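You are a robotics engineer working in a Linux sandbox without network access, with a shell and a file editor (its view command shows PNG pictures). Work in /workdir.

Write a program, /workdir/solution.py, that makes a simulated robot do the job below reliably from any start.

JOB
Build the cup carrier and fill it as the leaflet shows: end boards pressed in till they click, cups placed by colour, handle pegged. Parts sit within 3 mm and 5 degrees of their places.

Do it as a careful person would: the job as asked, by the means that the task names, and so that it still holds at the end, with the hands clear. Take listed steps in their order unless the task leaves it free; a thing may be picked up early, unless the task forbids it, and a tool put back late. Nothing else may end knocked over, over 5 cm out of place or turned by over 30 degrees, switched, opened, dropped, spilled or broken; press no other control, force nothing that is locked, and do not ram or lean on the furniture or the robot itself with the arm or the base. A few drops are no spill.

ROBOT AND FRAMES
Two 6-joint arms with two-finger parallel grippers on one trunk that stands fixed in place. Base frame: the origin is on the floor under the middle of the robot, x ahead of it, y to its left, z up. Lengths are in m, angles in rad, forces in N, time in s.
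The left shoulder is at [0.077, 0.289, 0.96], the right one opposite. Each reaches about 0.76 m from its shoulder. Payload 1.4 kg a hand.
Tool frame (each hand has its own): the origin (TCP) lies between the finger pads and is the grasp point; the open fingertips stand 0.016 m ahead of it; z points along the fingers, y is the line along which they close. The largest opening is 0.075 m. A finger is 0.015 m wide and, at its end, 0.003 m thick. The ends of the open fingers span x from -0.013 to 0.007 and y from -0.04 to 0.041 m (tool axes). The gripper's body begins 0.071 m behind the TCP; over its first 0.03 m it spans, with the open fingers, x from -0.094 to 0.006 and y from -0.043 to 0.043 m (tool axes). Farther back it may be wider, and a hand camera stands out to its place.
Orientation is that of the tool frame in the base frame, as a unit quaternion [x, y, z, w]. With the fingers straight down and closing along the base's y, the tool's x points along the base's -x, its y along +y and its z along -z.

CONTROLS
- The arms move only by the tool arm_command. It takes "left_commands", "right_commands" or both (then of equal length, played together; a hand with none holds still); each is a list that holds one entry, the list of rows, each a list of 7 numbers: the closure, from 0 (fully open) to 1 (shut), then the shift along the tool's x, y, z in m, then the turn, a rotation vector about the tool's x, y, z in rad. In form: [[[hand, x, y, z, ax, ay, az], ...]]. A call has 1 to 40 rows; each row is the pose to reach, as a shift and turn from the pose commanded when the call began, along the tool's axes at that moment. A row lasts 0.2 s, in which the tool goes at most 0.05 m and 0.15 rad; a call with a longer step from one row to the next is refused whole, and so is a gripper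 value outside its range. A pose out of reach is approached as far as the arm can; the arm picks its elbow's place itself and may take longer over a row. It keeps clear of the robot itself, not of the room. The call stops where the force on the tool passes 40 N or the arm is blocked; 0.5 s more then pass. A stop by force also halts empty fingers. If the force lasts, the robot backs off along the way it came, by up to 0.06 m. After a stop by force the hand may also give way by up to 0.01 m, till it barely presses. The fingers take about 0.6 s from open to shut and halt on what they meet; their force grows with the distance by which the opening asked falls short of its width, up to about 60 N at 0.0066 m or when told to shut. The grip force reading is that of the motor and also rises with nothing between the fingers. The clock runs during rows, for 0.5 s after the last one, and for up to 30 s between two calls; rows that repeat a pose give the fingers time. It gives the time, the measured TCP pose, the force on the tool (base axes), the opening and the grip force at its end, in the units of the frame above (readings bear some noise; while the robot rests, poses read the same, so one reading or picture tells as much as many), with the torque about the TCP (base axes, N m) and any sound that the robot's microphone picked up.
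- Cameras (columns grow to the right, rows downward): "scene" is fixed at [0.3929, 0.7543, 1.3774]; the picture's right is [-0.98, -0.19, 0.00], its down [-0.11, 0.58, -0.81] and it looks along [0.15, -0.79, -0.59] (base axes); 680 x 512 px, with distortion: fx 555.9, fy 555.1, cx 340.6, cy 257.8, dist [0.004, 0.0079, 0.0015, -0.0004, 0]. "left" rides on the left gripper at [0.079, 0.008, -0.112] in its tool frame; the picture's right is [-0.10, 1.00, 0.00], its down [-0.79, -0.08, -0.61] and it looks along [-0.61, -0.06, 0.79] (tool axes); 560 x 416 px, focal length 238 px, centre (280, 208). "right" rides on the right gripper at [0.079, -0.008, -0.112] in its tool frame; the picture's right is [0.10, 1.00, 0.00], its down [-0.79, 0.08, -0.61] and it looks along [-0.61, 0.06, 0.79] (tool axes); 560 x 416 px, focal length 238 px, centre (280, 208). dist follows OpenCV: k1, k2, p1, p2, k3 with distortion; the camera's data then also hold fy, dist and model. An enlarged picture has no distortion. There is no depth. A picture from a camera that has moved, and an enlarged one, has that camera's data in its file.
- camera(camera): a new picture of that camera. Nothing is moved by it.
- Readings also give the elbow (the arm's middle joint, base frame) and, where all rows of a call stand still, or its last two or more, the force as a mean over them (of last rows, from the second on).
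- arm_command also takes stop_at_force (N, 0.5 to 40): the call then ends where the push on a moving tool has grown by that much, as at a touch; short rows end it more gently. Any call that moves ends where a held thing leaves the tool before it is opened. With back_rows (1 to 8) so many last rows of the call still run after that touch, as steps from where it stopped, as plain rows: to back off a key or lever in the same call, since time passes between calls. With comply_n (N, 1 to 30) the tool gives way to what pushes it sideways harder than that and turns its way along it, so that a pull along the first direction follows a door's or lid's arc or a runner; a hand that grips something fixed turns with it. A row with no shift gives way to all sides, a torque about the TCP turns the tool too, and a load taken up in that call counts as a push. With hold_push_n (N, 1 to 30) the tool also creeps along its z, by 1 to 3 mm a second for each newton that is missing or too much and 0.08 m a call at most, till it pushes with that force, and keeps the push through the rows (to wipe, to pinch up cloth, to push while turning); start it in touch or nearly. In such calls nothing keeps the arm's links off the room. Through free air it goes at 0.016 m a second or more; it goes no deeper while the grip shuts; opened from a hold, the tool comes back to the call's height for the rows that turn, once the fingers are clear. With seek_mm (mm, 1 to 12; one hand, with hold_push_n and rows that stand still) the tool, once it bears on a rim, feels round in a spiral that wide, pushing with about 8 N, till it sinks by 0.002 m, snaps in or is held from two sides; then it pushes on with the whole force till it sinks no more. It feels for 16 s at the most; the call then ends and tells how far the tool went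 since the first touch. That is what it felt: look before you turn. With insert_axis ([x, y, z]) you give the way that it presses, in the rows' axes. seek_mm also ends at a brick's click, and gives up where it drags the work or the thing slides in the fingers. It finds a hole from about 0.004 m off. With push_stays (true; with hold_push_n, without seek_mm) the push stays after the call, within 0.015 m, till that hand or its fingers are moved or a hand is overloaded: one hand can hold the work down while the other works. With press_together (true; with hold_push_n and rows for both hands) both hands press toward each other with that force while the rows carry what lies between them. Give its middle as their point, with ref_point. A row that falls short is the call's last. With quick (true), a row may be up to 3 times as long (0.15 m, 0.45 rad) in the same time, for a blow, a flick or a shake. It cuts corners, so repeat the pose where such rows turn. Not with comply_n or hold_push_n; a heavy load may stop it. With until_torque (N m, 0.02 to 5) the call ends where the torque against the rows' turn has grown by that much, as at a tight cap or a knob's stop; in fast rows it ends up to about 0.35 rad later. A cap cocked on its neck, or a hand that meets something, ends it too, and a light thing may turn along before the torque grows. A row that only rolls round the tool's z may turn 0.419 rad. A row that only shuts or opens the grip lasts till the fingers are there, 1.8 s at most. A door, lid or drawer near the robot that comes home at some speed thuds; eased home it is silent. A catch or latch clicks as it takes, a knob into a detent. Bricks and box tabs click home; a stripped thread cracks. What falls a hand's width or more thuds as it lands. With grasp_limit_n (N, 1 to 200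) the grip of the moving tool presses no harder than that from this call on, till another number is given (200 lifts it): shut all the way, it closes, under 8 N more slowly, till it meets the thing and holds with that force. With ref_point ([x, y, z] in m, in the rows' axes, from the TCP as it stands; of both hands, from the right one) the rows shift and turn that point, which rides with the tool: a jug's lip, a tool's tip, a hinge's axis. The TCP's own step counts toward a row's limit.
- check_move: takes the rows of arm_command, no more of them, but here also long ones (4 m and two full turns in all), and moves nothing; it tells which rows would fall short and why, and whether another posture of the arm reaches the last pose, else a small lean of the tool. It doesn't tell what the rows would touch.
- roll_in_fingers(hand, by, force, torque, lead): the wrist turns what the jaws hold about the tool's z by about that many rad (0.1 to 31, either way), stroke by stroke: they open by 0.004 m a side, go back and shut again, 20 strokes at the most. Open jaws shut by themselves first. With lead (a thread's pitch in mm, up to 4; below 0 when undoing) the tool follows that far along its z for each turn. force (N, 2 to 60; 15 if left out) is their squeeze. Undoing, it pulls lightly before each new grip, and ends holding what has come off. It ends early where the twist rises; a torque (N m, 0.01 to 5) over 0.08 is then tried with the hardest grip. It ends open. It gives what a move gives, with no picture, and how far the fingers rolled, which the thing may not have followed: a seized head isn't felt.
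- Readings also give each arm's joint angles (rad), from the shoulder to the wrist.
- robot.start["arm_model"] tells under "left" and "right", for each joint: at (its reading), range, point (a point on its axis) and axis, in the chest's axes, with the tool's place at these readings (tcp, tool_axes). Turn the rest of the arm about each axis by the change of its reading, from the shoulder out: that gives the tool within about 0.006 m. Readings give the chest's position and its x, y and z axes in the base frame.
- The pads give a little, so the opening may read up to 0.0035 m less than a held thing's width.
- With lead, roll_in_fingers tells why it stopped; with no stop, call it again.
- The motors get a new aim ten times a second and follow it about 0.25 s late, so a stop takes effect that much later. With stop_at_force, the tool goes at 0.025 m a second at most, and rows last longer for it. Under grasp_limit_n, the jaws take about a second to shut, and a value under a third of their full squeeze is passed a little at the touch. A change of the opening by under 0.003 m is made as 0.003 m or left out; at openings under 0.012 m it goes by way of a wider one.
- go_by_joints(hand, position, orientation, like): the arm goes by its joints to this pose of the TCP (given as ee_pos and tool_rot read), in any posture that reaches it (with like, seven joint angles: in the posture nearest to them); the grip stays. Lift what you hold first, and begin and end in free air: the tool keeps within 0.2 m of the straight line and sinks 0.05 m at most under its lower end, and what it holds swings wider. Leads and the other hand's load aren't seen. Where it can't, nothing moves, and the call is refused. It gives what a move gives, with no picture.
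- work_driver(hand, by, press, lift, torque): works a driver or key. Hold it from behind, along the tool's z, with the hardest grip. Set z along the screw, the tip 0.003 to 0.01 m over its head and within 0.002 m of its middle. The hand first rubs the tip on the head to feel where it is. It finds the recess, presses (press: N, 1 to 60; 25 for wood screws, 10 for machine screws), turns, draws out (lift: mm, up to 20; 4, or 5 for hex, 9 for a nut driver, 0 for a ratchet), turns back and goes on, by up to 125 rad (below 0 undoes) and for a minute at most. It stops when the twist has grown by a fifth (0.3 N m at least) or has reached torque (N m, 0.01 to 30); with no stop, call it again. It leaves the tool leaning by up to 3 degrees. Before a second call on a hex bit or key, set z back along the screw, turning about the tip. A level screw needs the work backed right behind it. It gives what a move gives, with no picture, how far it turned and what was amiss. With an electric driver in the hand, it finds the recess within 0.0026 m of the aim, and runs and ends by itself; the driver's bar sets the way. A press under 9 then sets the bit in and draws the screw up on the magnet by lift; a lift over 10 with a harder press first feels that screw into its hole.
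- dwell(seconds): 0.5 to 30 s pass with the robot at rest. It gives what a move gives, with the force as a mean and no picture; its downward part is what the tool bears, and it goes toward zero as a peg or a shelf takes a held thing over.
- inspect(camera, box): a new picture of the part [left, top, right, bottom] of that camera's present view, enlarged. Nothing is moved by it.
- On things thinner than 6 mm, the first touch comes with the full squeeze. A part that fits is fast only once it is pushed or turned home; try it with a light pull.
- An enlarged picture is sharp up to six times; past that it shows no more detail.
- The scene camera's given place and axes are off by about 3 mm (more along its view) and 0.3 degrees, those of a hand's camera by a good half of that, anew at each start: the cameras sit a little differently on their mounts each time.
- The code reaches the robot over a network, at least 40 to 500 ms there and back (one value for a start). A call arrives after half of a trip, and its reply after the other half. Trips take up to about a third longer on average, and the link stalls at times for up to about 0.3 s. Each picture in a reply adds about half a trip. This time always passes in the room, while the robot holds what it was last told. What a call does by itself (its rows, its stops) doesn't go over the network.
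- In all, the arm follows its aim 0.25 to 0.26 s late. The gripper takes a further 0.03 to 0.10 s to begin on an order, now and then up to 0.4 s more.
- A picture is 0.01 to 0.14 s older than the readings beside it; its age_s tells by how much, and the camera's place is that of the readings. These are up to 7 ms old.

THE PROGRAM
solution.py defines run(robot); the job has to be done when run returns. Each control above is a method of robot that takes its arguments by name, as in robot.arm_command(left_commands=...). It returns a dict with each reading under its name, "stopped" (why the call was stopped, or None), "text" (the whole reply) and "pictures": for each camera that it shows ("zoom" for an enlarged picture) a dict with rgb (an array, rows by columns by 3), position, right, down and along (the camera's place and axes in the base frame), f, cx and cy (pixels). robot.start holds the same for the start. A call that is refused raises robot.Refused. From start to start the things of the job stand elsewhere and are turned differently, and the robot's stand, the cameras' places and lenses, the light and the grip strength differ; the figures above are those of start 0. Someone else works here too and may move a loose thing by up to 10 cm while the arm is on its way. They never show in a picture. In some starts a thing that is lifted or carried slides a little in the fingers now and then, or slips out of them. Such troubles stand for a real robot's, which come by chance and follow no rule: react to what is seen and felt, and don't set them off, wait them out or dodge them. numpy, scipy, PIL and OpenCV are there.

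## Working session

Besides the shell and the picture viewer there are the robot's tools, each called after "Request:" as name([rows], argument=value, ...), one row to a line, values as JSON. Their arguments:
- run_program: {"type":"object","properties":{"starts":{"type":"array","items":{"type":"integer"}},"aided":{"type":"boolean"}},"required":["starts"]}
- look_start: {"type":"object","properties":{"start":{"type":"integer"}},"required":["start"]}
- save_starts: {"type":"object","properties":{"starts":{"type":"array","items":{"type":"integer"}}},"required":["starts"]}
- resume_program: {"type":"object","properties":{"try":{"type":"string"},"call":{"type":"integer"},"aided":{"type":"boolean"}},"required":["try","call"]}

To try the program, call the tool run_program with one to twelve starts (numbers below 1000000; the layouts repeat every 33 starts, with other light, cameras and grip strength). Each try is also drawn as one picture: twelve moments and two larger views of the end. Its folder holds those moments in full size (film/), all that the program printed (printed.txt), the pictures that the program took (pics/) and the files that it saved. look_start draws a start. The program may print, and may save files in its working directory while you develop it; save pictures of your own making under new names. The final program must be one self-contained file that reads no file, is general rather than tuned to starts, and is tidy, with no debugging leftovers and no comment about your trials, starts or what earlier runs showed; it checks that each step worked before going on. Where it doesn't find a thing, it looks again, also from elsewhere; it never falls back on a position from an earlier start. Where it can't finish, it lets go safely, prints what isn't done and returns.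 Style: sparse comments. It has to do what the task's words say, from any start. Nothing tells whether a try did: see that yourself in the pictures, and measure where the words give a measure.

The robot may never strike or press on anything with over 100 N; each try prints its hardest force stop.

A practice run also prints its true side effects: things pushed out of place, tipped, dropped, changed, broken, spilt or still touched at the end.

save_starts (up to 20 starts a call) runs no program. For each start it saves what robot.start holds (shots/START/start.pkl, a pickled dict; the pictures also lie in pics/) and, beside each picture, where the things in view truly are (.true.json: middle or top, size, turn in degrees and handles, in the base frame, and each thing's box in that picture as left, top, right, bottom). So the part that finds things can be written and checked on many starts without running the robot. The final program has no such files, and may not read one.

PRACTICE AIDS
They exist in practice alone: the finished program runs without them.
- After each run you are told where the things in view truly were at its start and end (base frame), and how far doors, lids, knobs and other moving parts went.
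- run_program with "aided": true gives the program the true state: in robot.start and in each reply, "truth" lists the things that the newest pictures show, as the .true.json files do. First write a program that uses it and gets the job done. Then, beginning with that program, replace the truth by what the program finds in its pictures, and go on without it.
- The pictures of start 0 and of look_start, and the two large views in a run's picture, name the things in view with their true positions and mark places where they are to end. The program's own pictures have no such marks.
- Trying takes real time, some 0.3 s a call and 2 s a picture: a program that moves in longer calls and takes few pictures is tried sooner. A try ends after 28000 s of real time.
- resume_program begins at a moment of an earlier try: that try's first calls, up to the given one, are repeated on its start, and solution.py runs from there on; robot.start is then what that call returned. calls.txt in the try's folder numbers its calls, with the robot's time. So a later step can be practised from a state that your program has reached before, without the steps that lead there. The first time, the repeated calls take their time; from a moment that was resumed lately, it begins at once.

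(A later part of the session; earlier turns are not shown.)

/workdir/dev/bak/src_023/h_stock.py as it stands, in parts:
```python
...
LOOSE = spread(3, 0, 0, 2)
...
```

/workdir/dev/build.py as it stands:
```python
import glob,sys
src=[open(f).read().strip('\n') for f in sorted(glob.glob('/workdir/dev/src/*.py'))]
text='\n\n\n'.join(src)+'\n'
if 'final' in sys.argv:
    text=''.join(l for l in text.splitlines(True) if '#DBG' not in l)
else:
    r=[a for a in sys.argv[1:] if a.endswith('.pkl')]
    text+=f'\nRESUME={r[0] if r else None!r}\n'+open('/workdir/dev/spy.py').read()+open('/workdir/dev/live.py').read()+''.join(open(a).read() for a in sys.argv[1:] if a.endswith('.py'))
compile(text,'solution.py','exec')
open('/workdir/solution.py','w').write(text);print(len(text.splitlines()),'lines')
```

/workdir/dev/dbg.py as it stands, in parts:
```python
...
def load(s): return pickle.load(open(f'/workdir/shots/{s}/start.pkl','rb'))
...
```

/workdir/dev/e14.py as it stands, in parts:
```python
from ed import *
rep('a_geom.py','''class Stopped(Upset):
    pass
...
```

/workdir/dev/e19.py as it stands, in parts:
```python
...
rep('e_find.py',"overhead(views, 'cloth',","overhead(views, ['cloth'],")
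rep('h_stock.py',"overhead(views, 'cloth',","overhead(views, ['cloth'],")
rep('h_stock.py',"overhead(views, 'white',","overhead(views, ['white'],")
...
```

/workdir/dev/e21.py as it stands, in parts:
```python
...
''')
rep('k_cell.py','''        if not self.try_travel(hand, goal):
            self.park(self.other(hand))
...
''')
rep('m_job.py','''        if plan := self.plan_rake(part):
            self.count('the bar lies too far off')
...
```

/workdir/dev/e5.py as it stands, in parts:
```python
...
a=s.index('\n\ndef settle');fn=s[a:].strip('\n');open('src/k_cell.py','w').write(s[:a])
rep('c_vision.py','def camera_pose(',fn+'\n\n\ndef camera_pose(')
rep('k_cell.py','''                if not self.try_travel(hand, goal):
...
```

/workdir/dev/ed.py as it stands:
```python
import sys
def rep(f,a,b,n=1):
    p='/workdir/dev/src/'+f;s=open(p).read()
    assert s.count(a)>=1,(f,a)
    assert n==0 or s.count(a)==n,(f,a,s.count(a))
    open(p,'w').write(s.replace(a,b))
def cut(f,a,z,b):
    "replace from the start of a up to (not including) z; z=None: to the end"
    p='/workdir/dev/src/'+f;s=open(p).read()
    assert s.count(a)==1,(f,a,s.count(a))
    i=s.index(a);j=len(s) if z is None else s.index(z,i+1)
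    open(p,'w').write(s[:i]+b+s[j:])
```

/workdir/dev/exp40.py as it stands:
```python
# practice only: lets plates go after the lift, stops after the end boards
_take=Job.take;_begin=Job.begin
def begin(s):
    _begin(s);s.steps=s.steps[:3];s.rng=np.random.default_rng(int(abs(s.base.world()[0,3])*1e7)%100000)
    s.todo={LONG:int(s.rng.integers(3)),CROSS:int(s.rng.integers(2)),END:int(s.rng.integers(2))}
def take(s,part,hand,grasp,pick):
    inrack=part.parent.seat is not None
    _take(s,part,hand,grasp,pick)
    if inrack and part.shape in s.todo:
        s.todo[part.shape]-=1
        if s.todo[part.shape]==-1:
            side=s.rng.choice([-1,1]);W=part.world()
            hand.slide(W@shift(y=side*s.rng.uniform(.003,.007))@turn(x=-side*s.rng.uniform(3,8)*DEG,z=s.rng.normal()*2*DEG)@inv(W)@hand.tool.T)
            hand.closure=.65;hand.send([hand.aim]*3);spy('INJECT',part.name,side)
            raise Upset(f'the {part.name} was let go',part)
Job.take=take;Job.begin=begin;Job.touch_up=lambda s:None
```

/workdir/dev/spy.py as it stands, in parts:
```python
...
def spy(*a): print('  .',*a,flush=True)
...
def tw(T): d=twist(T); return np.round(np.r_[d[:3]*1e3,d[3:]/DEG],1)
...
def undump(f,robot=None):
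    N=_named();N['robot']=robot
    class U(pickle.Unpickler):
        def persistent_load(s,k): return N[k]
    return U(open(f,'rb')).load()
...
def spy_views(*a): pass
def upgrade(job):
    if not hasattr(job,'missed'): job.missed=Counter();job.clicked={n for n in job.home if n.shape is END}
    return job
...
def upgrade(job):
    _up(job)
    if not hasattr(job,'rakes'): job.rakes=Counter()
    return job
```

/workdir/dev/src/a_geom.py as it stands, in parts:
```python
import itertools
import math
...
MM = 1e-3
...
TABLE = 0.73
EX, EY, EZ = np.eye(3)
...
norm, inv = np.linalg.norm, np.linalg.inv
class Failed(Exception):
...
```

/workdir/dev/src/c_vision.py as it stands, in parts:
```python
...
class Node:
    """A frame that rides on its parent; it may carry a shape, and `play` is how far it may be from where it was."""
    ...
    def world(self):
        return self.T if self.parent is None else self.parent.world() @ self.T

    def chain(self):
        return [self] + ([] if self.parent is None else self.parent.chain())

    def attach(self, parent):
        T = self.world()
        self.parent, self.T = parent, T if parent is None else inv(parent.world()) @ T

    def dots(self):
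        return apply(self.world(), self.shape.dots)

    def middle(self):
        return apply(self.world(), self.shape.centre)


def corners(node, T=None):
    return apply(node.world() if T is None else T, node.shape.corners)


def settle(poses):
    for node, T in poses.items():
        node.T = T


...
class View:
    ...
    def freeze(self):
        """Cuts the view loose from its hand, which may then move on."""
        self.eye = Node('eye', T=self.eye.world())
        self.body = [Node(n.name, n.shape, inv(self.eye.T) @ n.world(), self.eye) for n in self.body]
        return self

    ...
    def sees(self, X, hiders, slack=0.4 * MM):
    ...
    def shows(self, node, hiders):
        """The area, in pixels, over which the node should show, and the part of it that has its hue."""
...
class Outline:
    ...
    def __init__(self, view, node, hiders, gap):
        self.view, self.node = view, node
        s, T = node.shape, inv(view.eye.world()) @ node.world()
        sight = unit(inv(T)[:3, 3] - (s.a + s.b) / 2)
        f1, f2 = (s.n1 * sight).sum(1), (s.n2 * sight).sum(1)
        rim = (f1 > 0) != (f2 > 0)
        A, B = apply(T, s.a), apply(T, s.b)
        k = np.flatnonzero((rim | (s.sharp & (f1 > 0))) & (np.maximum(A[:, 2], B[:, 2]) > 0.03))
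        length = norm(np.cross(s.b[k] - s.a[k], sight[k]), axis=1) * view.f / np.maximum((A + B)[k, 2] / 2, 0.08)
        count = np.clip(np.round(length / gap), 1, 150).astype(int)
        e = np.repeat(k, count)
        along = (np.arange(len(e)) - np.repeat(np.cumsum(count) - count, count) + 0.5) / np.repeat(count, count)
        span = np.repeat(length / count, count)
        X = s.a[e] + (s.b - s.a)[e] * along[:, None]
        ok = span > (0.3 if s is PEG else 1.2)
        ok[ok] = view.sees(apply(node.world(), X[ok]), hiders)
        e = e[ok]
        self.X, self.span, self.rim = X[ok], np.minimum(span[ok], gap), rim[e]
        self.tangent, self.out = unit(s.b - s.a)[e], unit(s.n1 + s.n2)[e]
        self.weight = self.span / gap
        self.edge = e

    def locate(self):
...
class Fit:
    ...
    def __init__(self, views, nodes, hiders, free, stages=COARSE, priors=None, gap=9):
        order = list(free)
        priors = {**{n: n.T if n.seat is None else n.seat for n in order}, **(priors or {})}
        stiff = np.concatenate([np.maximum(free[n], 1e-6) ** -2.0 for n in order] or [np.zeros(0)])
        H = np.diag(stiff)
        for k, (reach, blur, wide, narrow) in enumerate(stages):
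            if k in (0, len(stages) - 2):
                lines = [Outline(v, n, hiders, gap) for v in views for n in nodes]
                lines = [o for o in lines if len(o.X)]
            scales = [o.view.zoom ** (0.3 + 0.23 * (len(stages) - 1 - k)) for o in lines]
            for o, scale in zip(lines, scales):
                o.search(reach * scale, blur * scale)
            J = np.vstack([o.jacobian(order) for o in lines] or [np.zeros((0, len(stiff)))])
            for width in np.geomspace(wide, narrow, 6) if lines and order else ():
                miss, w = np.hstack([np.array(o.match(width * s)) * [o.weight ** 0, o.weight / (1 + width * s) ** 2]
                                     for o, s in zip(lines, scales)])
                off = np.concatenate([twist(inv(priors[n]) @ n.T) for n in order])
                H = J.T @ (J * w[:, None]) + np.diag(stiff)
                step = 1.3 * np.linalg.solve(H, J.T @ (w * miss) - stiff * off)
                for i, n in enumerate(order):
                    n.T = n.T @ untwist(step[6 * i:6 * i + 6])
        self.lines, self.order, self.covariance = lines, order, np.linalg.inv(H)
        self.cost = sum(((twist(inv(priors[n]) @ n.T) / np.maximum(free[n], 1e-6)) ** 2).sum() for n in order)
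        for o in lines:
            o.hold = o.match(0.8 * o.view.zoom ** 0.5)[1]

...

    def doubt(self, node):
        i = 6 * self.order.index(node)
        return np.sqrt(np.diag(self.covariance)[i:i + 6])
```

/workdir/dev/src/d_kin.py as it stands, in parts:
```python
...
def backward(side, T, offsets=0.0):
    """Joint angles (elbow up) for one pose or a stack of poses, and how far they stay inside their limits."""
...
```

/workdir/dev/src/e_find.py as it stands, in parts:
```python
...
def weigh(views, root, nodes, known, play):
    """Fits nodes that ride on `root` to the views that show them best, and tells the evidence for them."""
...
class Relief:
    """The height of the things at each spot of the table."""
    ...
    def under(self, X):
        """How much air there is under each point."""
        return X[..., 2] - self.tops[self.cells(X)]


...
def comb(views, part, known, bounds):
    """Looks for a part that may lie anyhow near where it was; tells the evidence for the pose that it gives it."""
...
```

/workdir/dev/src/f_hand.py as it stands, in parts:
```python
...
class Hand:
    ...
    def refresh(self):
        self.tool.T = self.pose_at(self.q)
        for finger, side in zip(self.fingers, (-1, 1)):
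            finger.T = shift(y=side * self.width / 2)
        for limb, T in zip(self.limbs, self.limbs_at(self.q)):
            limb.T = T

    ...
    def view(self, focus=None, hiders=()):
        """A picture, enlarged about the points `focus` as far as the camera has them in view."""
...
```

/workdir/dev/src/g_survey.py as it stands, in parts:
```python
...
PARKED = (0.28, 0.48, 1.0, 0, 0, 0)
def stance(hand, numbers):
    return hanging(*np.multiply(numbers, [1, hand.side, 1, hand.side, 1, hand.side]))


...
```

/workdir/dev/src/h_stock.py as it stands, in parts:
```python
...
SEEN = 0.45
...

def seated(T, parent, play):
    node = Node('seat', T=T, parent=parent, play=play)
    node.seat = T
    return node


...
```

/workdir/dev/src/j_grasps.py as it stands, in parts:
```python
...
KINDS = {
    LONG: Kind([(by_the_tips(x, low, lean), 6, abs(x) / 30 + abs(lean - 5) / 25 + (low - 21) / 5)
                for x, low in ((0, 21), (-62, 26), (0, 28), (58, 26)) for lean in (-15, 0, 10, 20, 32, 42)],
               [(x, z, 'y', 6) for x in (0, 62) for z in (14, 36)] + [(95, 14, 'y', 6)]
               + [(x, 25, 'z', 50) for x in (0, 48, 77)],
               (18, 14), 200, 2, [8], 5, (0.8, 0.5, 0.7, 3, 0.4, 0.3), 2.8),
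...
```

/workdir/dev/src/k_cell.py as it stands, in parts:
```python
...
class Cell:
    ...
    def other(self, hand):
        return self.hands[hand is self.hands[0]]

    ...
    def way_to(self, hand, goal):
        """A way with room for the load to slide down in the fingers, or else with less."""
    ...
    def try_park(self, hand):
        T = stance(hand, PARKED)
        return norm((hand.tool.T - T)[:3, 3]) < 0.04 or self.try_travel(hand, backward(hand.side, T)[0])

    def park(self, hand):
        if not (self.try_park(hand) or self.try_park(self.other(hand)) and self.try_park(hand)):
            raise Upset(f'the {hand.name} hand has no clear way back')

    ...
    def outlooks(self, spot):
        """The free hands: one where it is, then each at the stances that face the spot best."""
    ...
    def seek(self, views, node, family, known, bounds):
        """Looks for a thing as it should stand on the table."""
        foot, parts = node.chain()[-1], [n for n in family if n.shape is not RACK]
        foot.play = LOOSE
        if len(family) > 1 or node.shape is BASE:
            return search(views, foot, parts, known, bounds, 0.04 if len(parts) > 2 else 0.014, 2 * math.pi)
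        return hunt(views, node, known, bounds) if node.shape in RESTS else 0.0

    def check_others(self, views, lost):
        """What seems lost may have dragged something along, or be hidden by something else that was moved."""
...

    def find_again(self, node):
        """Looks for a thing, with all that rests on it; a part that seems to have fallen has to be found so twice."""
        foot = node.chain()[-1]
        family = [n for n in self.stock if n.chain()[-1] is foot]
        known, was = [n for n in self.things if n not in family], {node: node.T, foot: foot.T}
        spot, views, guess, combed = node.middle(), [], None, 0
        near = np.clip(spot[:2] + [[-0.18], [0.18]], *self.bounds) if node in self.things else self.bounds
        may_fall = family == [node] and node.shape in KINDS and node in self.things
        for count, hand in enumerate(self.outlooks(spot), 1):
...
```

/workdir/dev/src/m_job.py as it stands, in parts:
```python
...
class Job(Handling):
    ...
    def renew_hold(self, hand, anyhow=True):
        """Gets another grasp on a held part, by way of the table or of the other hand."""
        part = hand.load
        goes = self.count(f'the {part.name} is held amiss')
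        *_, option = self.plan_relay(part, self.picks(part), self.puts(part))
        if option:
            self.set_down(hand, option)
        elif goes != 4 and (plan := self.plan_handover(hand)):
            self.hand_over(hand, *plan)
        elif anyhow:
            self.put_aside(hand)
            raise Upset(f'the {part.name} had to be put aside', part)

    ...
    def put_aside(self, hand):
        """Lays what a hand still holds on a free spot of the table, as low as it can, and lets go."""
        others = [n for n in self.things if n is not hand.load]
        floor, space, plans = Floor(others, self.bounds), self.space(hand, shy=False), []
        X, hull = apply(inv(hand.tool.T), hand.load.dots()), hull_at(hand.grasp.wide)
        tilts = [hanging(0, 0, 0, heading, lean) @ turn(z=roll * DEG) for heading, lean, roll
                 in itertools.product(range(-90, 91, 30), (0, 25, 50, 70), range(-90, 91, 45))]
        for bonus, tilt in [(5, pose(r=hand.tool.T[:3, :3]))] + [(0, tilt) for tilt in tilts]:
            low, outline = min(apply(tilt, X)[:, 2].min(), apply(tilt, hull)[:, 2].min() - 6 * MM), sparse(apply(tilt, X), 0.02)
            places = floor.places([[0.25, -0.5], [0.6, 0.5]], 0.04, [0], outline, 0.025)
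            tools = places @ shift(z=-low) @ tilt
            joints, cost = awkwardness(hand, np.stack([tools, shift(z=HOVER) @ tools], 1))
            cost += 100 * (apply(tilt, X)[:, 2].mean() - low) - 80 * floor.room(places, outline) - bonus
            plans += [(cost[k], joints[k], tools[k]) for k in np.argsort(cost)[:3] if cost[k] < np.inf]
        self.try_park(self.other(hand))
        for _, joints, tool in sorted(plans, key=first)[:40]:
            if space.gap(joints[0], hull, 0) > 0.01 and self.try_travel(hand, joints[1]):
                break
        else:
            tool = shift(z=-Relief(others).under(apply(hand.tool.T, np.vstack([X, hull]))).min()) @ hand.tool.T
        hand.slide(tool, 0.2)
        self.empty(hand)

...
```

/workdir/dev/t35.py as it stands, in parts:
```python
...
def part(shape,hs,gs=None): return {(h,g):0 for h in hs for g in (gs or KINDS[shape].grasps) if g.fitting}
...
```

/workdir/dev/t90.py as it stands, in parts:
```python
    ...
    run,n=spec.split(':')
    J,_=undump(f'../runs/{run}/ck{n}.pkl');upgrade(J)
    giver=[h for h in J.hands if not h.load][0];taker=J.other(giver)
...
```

```bash
cd /workdir/dev; cat > e22.py <<'E'
from ed import *
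cut('k_cell.py','    def find_again',None,'''    def has_left(self, views, part):
        """Whether a part is missing from its seat, while what it sat in stands where it was."""
        host, others = self.family(part)[0], [n for n in self.things if n is not part]
        return (sum(view.shows(part, others)[0] for view in views) > 500
                and weigh(views, host.parent, [host], [n for n in others if n is not host], LOOSE) > SEEN
                and weigh(views, part.parent, [part], others, part.parent.play) < 0.25)

    def find_again(self, node):
        """Looks for a thing, with all that rests on it; a part that seems to have fallen has to be found so twice."""
        foot, was_seen = node.chain()[-1], node in self.things
        family = [n for n in self.stock if n.chain()[-1] is foot]
        known, was = [n for n in self.things if n not in family], {node: node.T, foot: foot.T}
        spot, views, guess, combed = node.middle(), [], None, 0
        near = np.clip(spot[:2] + [[-0.18], [0.18]], *self.bounds) if was_seen else self.bounds
        may_fall = was_seen and family == [node] and node.shape in KINDS
        was_seated = was_seen and node is not family[0]
        for count, hand in enumerate(self.outlooks(spot), 1):
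            foci = [None] + ([] if guess is None or not hand.lens.sees(guess, []).any() else [guess])
            views += [hand.view(focus, self.other(hand).body).freeze() for focus in foci]
            if was_seen and count < 6:
                self.check_others(views, node)
            if was_seated and count > 1 and self.has_left(views, node):
                set_free(node)
                return self.find_again(node)
            worth = self.seek(views, node, family, known, near if count < 6 else self.bounds)
            if may_fall and node.shape.hue == 'wood' and (Relief(known).under(node.dots()) < -8 * MM).mean() > 0.15:
                worth = 0
            spy('again', node.name, count, round(worth, 2), node.middle())  #DBG
            found = count > was_seated and worth > max(SEEN, 0.65 - 0.04 * count + 0.12 * may_fall, combed)
            if not found and may_fall and count > 2 and count % 2:
                settle(was)
                combed = comb(views, node, known, self.bounds)
                spy('combed', round(combed, 2), tw(node.world()))  #DBG
                found = (combed > max(0.55, worth - 0.05) and guess is not None
                         and norm(node.middle() - guess.mean(0)) < 0.008)
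                guess = corners(node)
                self.fallen |= {node} if found else set()
            spy_views(views, family, known)  #DBG
            if found:
                self.things += [n for n in family if n not in self.things]
                return None
            settle(was)
        raise Failed(f'the {node.name} was not found')
''')
rep('h_stock.py','''def seated(T''','''def set_free(node):
    node.parent, node.T = Node('foot', T=node.world(), play=LOOSE), np.eye(4)


def seated(T''')
rep('m_job.py','''        part = hand.load
        part.parent, part.T = Node('foot', T=part.world(), play=LOOSE), np.eye(4)
        self.let_go''','''        set_free(hand.load)
        self.let_go''')
cut('c_vision.py','    def attach','    def dots','')
cut('c_vision.py','\n    def doubt',None,'')
rep('c_vision.py','self.lines, self.order, self.covariance = lines, order, np.linalg.inv(H)','self.lines, self.covariance = lines, inv(H)')
rep('c_vision.py','''        self.edge = e
''','')
E
python e22.py; export OMP_NUM_THREADS=1; grep -n "attach\|\.doubt\|\.edge\b\|\.order" src/*.py *.py | grep -v "^e[0-9]\|^t[0-9]" | head
cat > t92.py <<'E'
from off2 import *
for spec in sys.argv[1].split(','):
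    run,n=spec.split(':')
    J,_=undump(f'../runs/{run}/ck{n}.pkl');upgrade(J)
    giver=[h for h in J.hands if not h.load][0];taker=J.other(giver);t=time.time()
    legs=J.way_to(giver,backward(giver.side,stance(giver,PARKED))[0])
    print(run,legs and [len(l) for l in legs],round(time.time()-t,1),end=' ')
    J.__class__=Dry;J.out=''
    def tt(h,q):
        ok=J.way_to(h,q) is not None
        if ok: h.q=q;h.refresh()
        return ok
    J.try_travel=tt;taker.slide=lambda T,*a:(setattr(taker.tool,'T',T));J.empty=lambda h:None;t=time.time()
    J.put_aside(taker);X=taker.load.dots();print(taker.load.name,'low',(X[:,2].min()-TABLE).round(3),'mid',(X.mean(0)-TABLE*EZ).round(3),round(time.time()-t,1))
E
python t92.py 032_start67:0096,032_start74:0085,032_start68:0195,032_start72:0276,032_start75:0411,032_start76:0371,032_start77:0127
```

```text
sf.py:22:                miss,w=o.match(.8);J=o.jacobian(f.order);Js=np.zeros((len(miss),len(names)));key=getattr(o.node,'key',None)
sf.py:24:                    s=o.node.shape;t=(norm(o.X-s.a[o.edge],axis=1)/norm(s.b-s.a,axis=1)[o.edge])[:,None]
sf.py:27:                        d=D[key,j][o.edge];Js[:,j]=(grad*(d[:,:3]*(1-t)+d[:,3:]*t)).sum(1)
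sf.py:30:            if f.order:
sf.py:31:                st=np.concatenate([np.maximum(free[n],1e-6)**-2. for n in f.order]);off=np.concatenate([twist(inv(pr[n])@n.T) for n in f.order])
032_start67 [2, 2, 0] 1.1 long slat low 0.0 mid [0.37  0.24  0.045] 2.0
032_start74 [3, 2, 5] 1.3 long slat low 0.0 mid [0.321 0.367 0.039] 3.2
032_start68 [3, 2, 0] 1.1 long slat low 0.0 mid [0.54  0.059 0.03 ] 2.2
032_start72 [2, 2, 0] 2.4 cross slat low 0.0 mid [ 0.582 -0.049  0.021] 3.9
032_start75 [1, 2, 0] 1.0 end board low 0.0 mid [0.546 0.066 0.048] 3.1
032_start76 [1, 2, 0] 1.0 end board low 0.0 mid [0.345 0.424 0.048] 3.1
032_start77 None 2.6 long slat low 0.0 mid [ 0.495 -0.503  0.039] 68.1
```

```bash
cd /workdir/dev; export OMP_NUM_THREADS=1; python - <<'E'
from ed import *
rep('m_job.py','''        self.try_park(self.other(hand))
        for _, joints, tool in sorted(plans, key=first)[:40]:''','''        with contextlib.suppress(Upset):
            self.park(self.other(hand))
        for _, joints, tool in sorted(plans, key=first)[:30]:''')
rep('a_geom.py','import itertools','import contextlib\nimport itertools')
E
cat > t93.py <<'E'
from dbg import *
for spec in sys.argv[1].split(','):
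    run,c,n,name=spec.split(':')
    J,_=undump(f'../runs/{run}/ck{c}.pkl');upgrade(J)
    views,family,known=undump(f'../runs/{run}/find{n}.pkl')
    J.things=known+family;J.fallen=set();node=[x for x in family if x.name.startswith(name)][0]
    J0,_=undump(f'../runs/{run}/ck{c}.pkl');old=J0.things
    k=[x for x in old if x.name==node.name and (x.chain()[-1] is not J0.base.parent)][0]
    node.chain()[-1].T=k.chain()[-1].T
    t=time.time();J.check_others(views,node);print(run,'checked',len(views),round(time.time()-t,1))
    if node is not family[0]: print('left',J.has_left(views,node),weigh(views,family[0].parent,family[:1],known,LOOSE))
    else: print('seek',J.seek(views,node,family,known,np.clip(node.middle()[:2]+[[-.18],[.18]],*J.bounds)),node.middle())
E
python t93.py 032_start70:0313:0314:handle,032_start70:0313:0316:handle,032_start73:0596:0599:end
```

```text
  . MOVED blue cup [ 542.1 -326.4  730.    -0.    -0.     1.7] [ 601.2 -286.7  730.     0.    -0.     5.9]
032_start70 checked 1 0.5
seek 0.0 [ 0.6228 -0.3276  0.738 ]
  . MOVED blue cup [ 542.1 -326.4  730.    -0.    -0.     1.7] [ 604.6 -288.6  730.    -0.    -0.    -1.9]
032_start70 checked 2 0.8
seek 0.6780291407507748 [ 0.6245 -0.3266  0.738 ]
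032_start73 checked 2 0.0
left True 0.5782092181165769
```

```bash
cd /workdir/dev; export OMP_NUM_THREADS=1; pkill -f "off2.py range" ; cp -r src bak/src_033; (timeout 500 python off2.py "[0,26]" > v/d1.txt 2>&1 &) ; timeout 500 python off2.py "[21,14]"; sleep 15; cat v/d1.txt; python build.py dev exp40.py
```

```text
21 [0.55,0.01,165] Ll5 [0.52,0.00,135] Ll4 Ll4 [0.54,0.04,105] [0.44,0.02,90] RAKEl Xl5 ~Xl5 Xl4 El3 El2 cr3 cr4 cr2 cr3 cr9 ~cr3 cr5 RAKEr ~Bl5 Br8 ~pr7 pr6 ~pr7 pr7 (135s)
14 [0.36,0.03,135] Ll3 Ll3 Ll3 Xl5 ~Xl4 Xl4 El3 El2 [0.40,0.04,30] cr3 cr4 cl6 cr5 cr2 cr4 [0.46,0.10,45] ~Br3 Bl6 pr5 ~pr2 pr6 (124s)
 0 [0.55,0.00,2] RAKEr Ll4 [0.44,-0.02,107] Ll4 Ll5 Xl5 ~Xl5 Xl4 El3 El4 cr3 cr4 cr6 cr2 cr4 ~cr2 cl6 ~Br5 Bl5 pr7 ~pr5 pr7 (107s)
26 [0.47,-0.04,152] RAKEr Ll4 [0.40,-0.02,92] Ll4 Ll4 Xl5 ~Xl4 Xl3 El3 El4 cr3 cr4 RAKEr cr6 cr7 cr2 cr4 ~pr8 RAKEr ~Br2 Br6 pr6 pr8 (151s)
2867 lines
```

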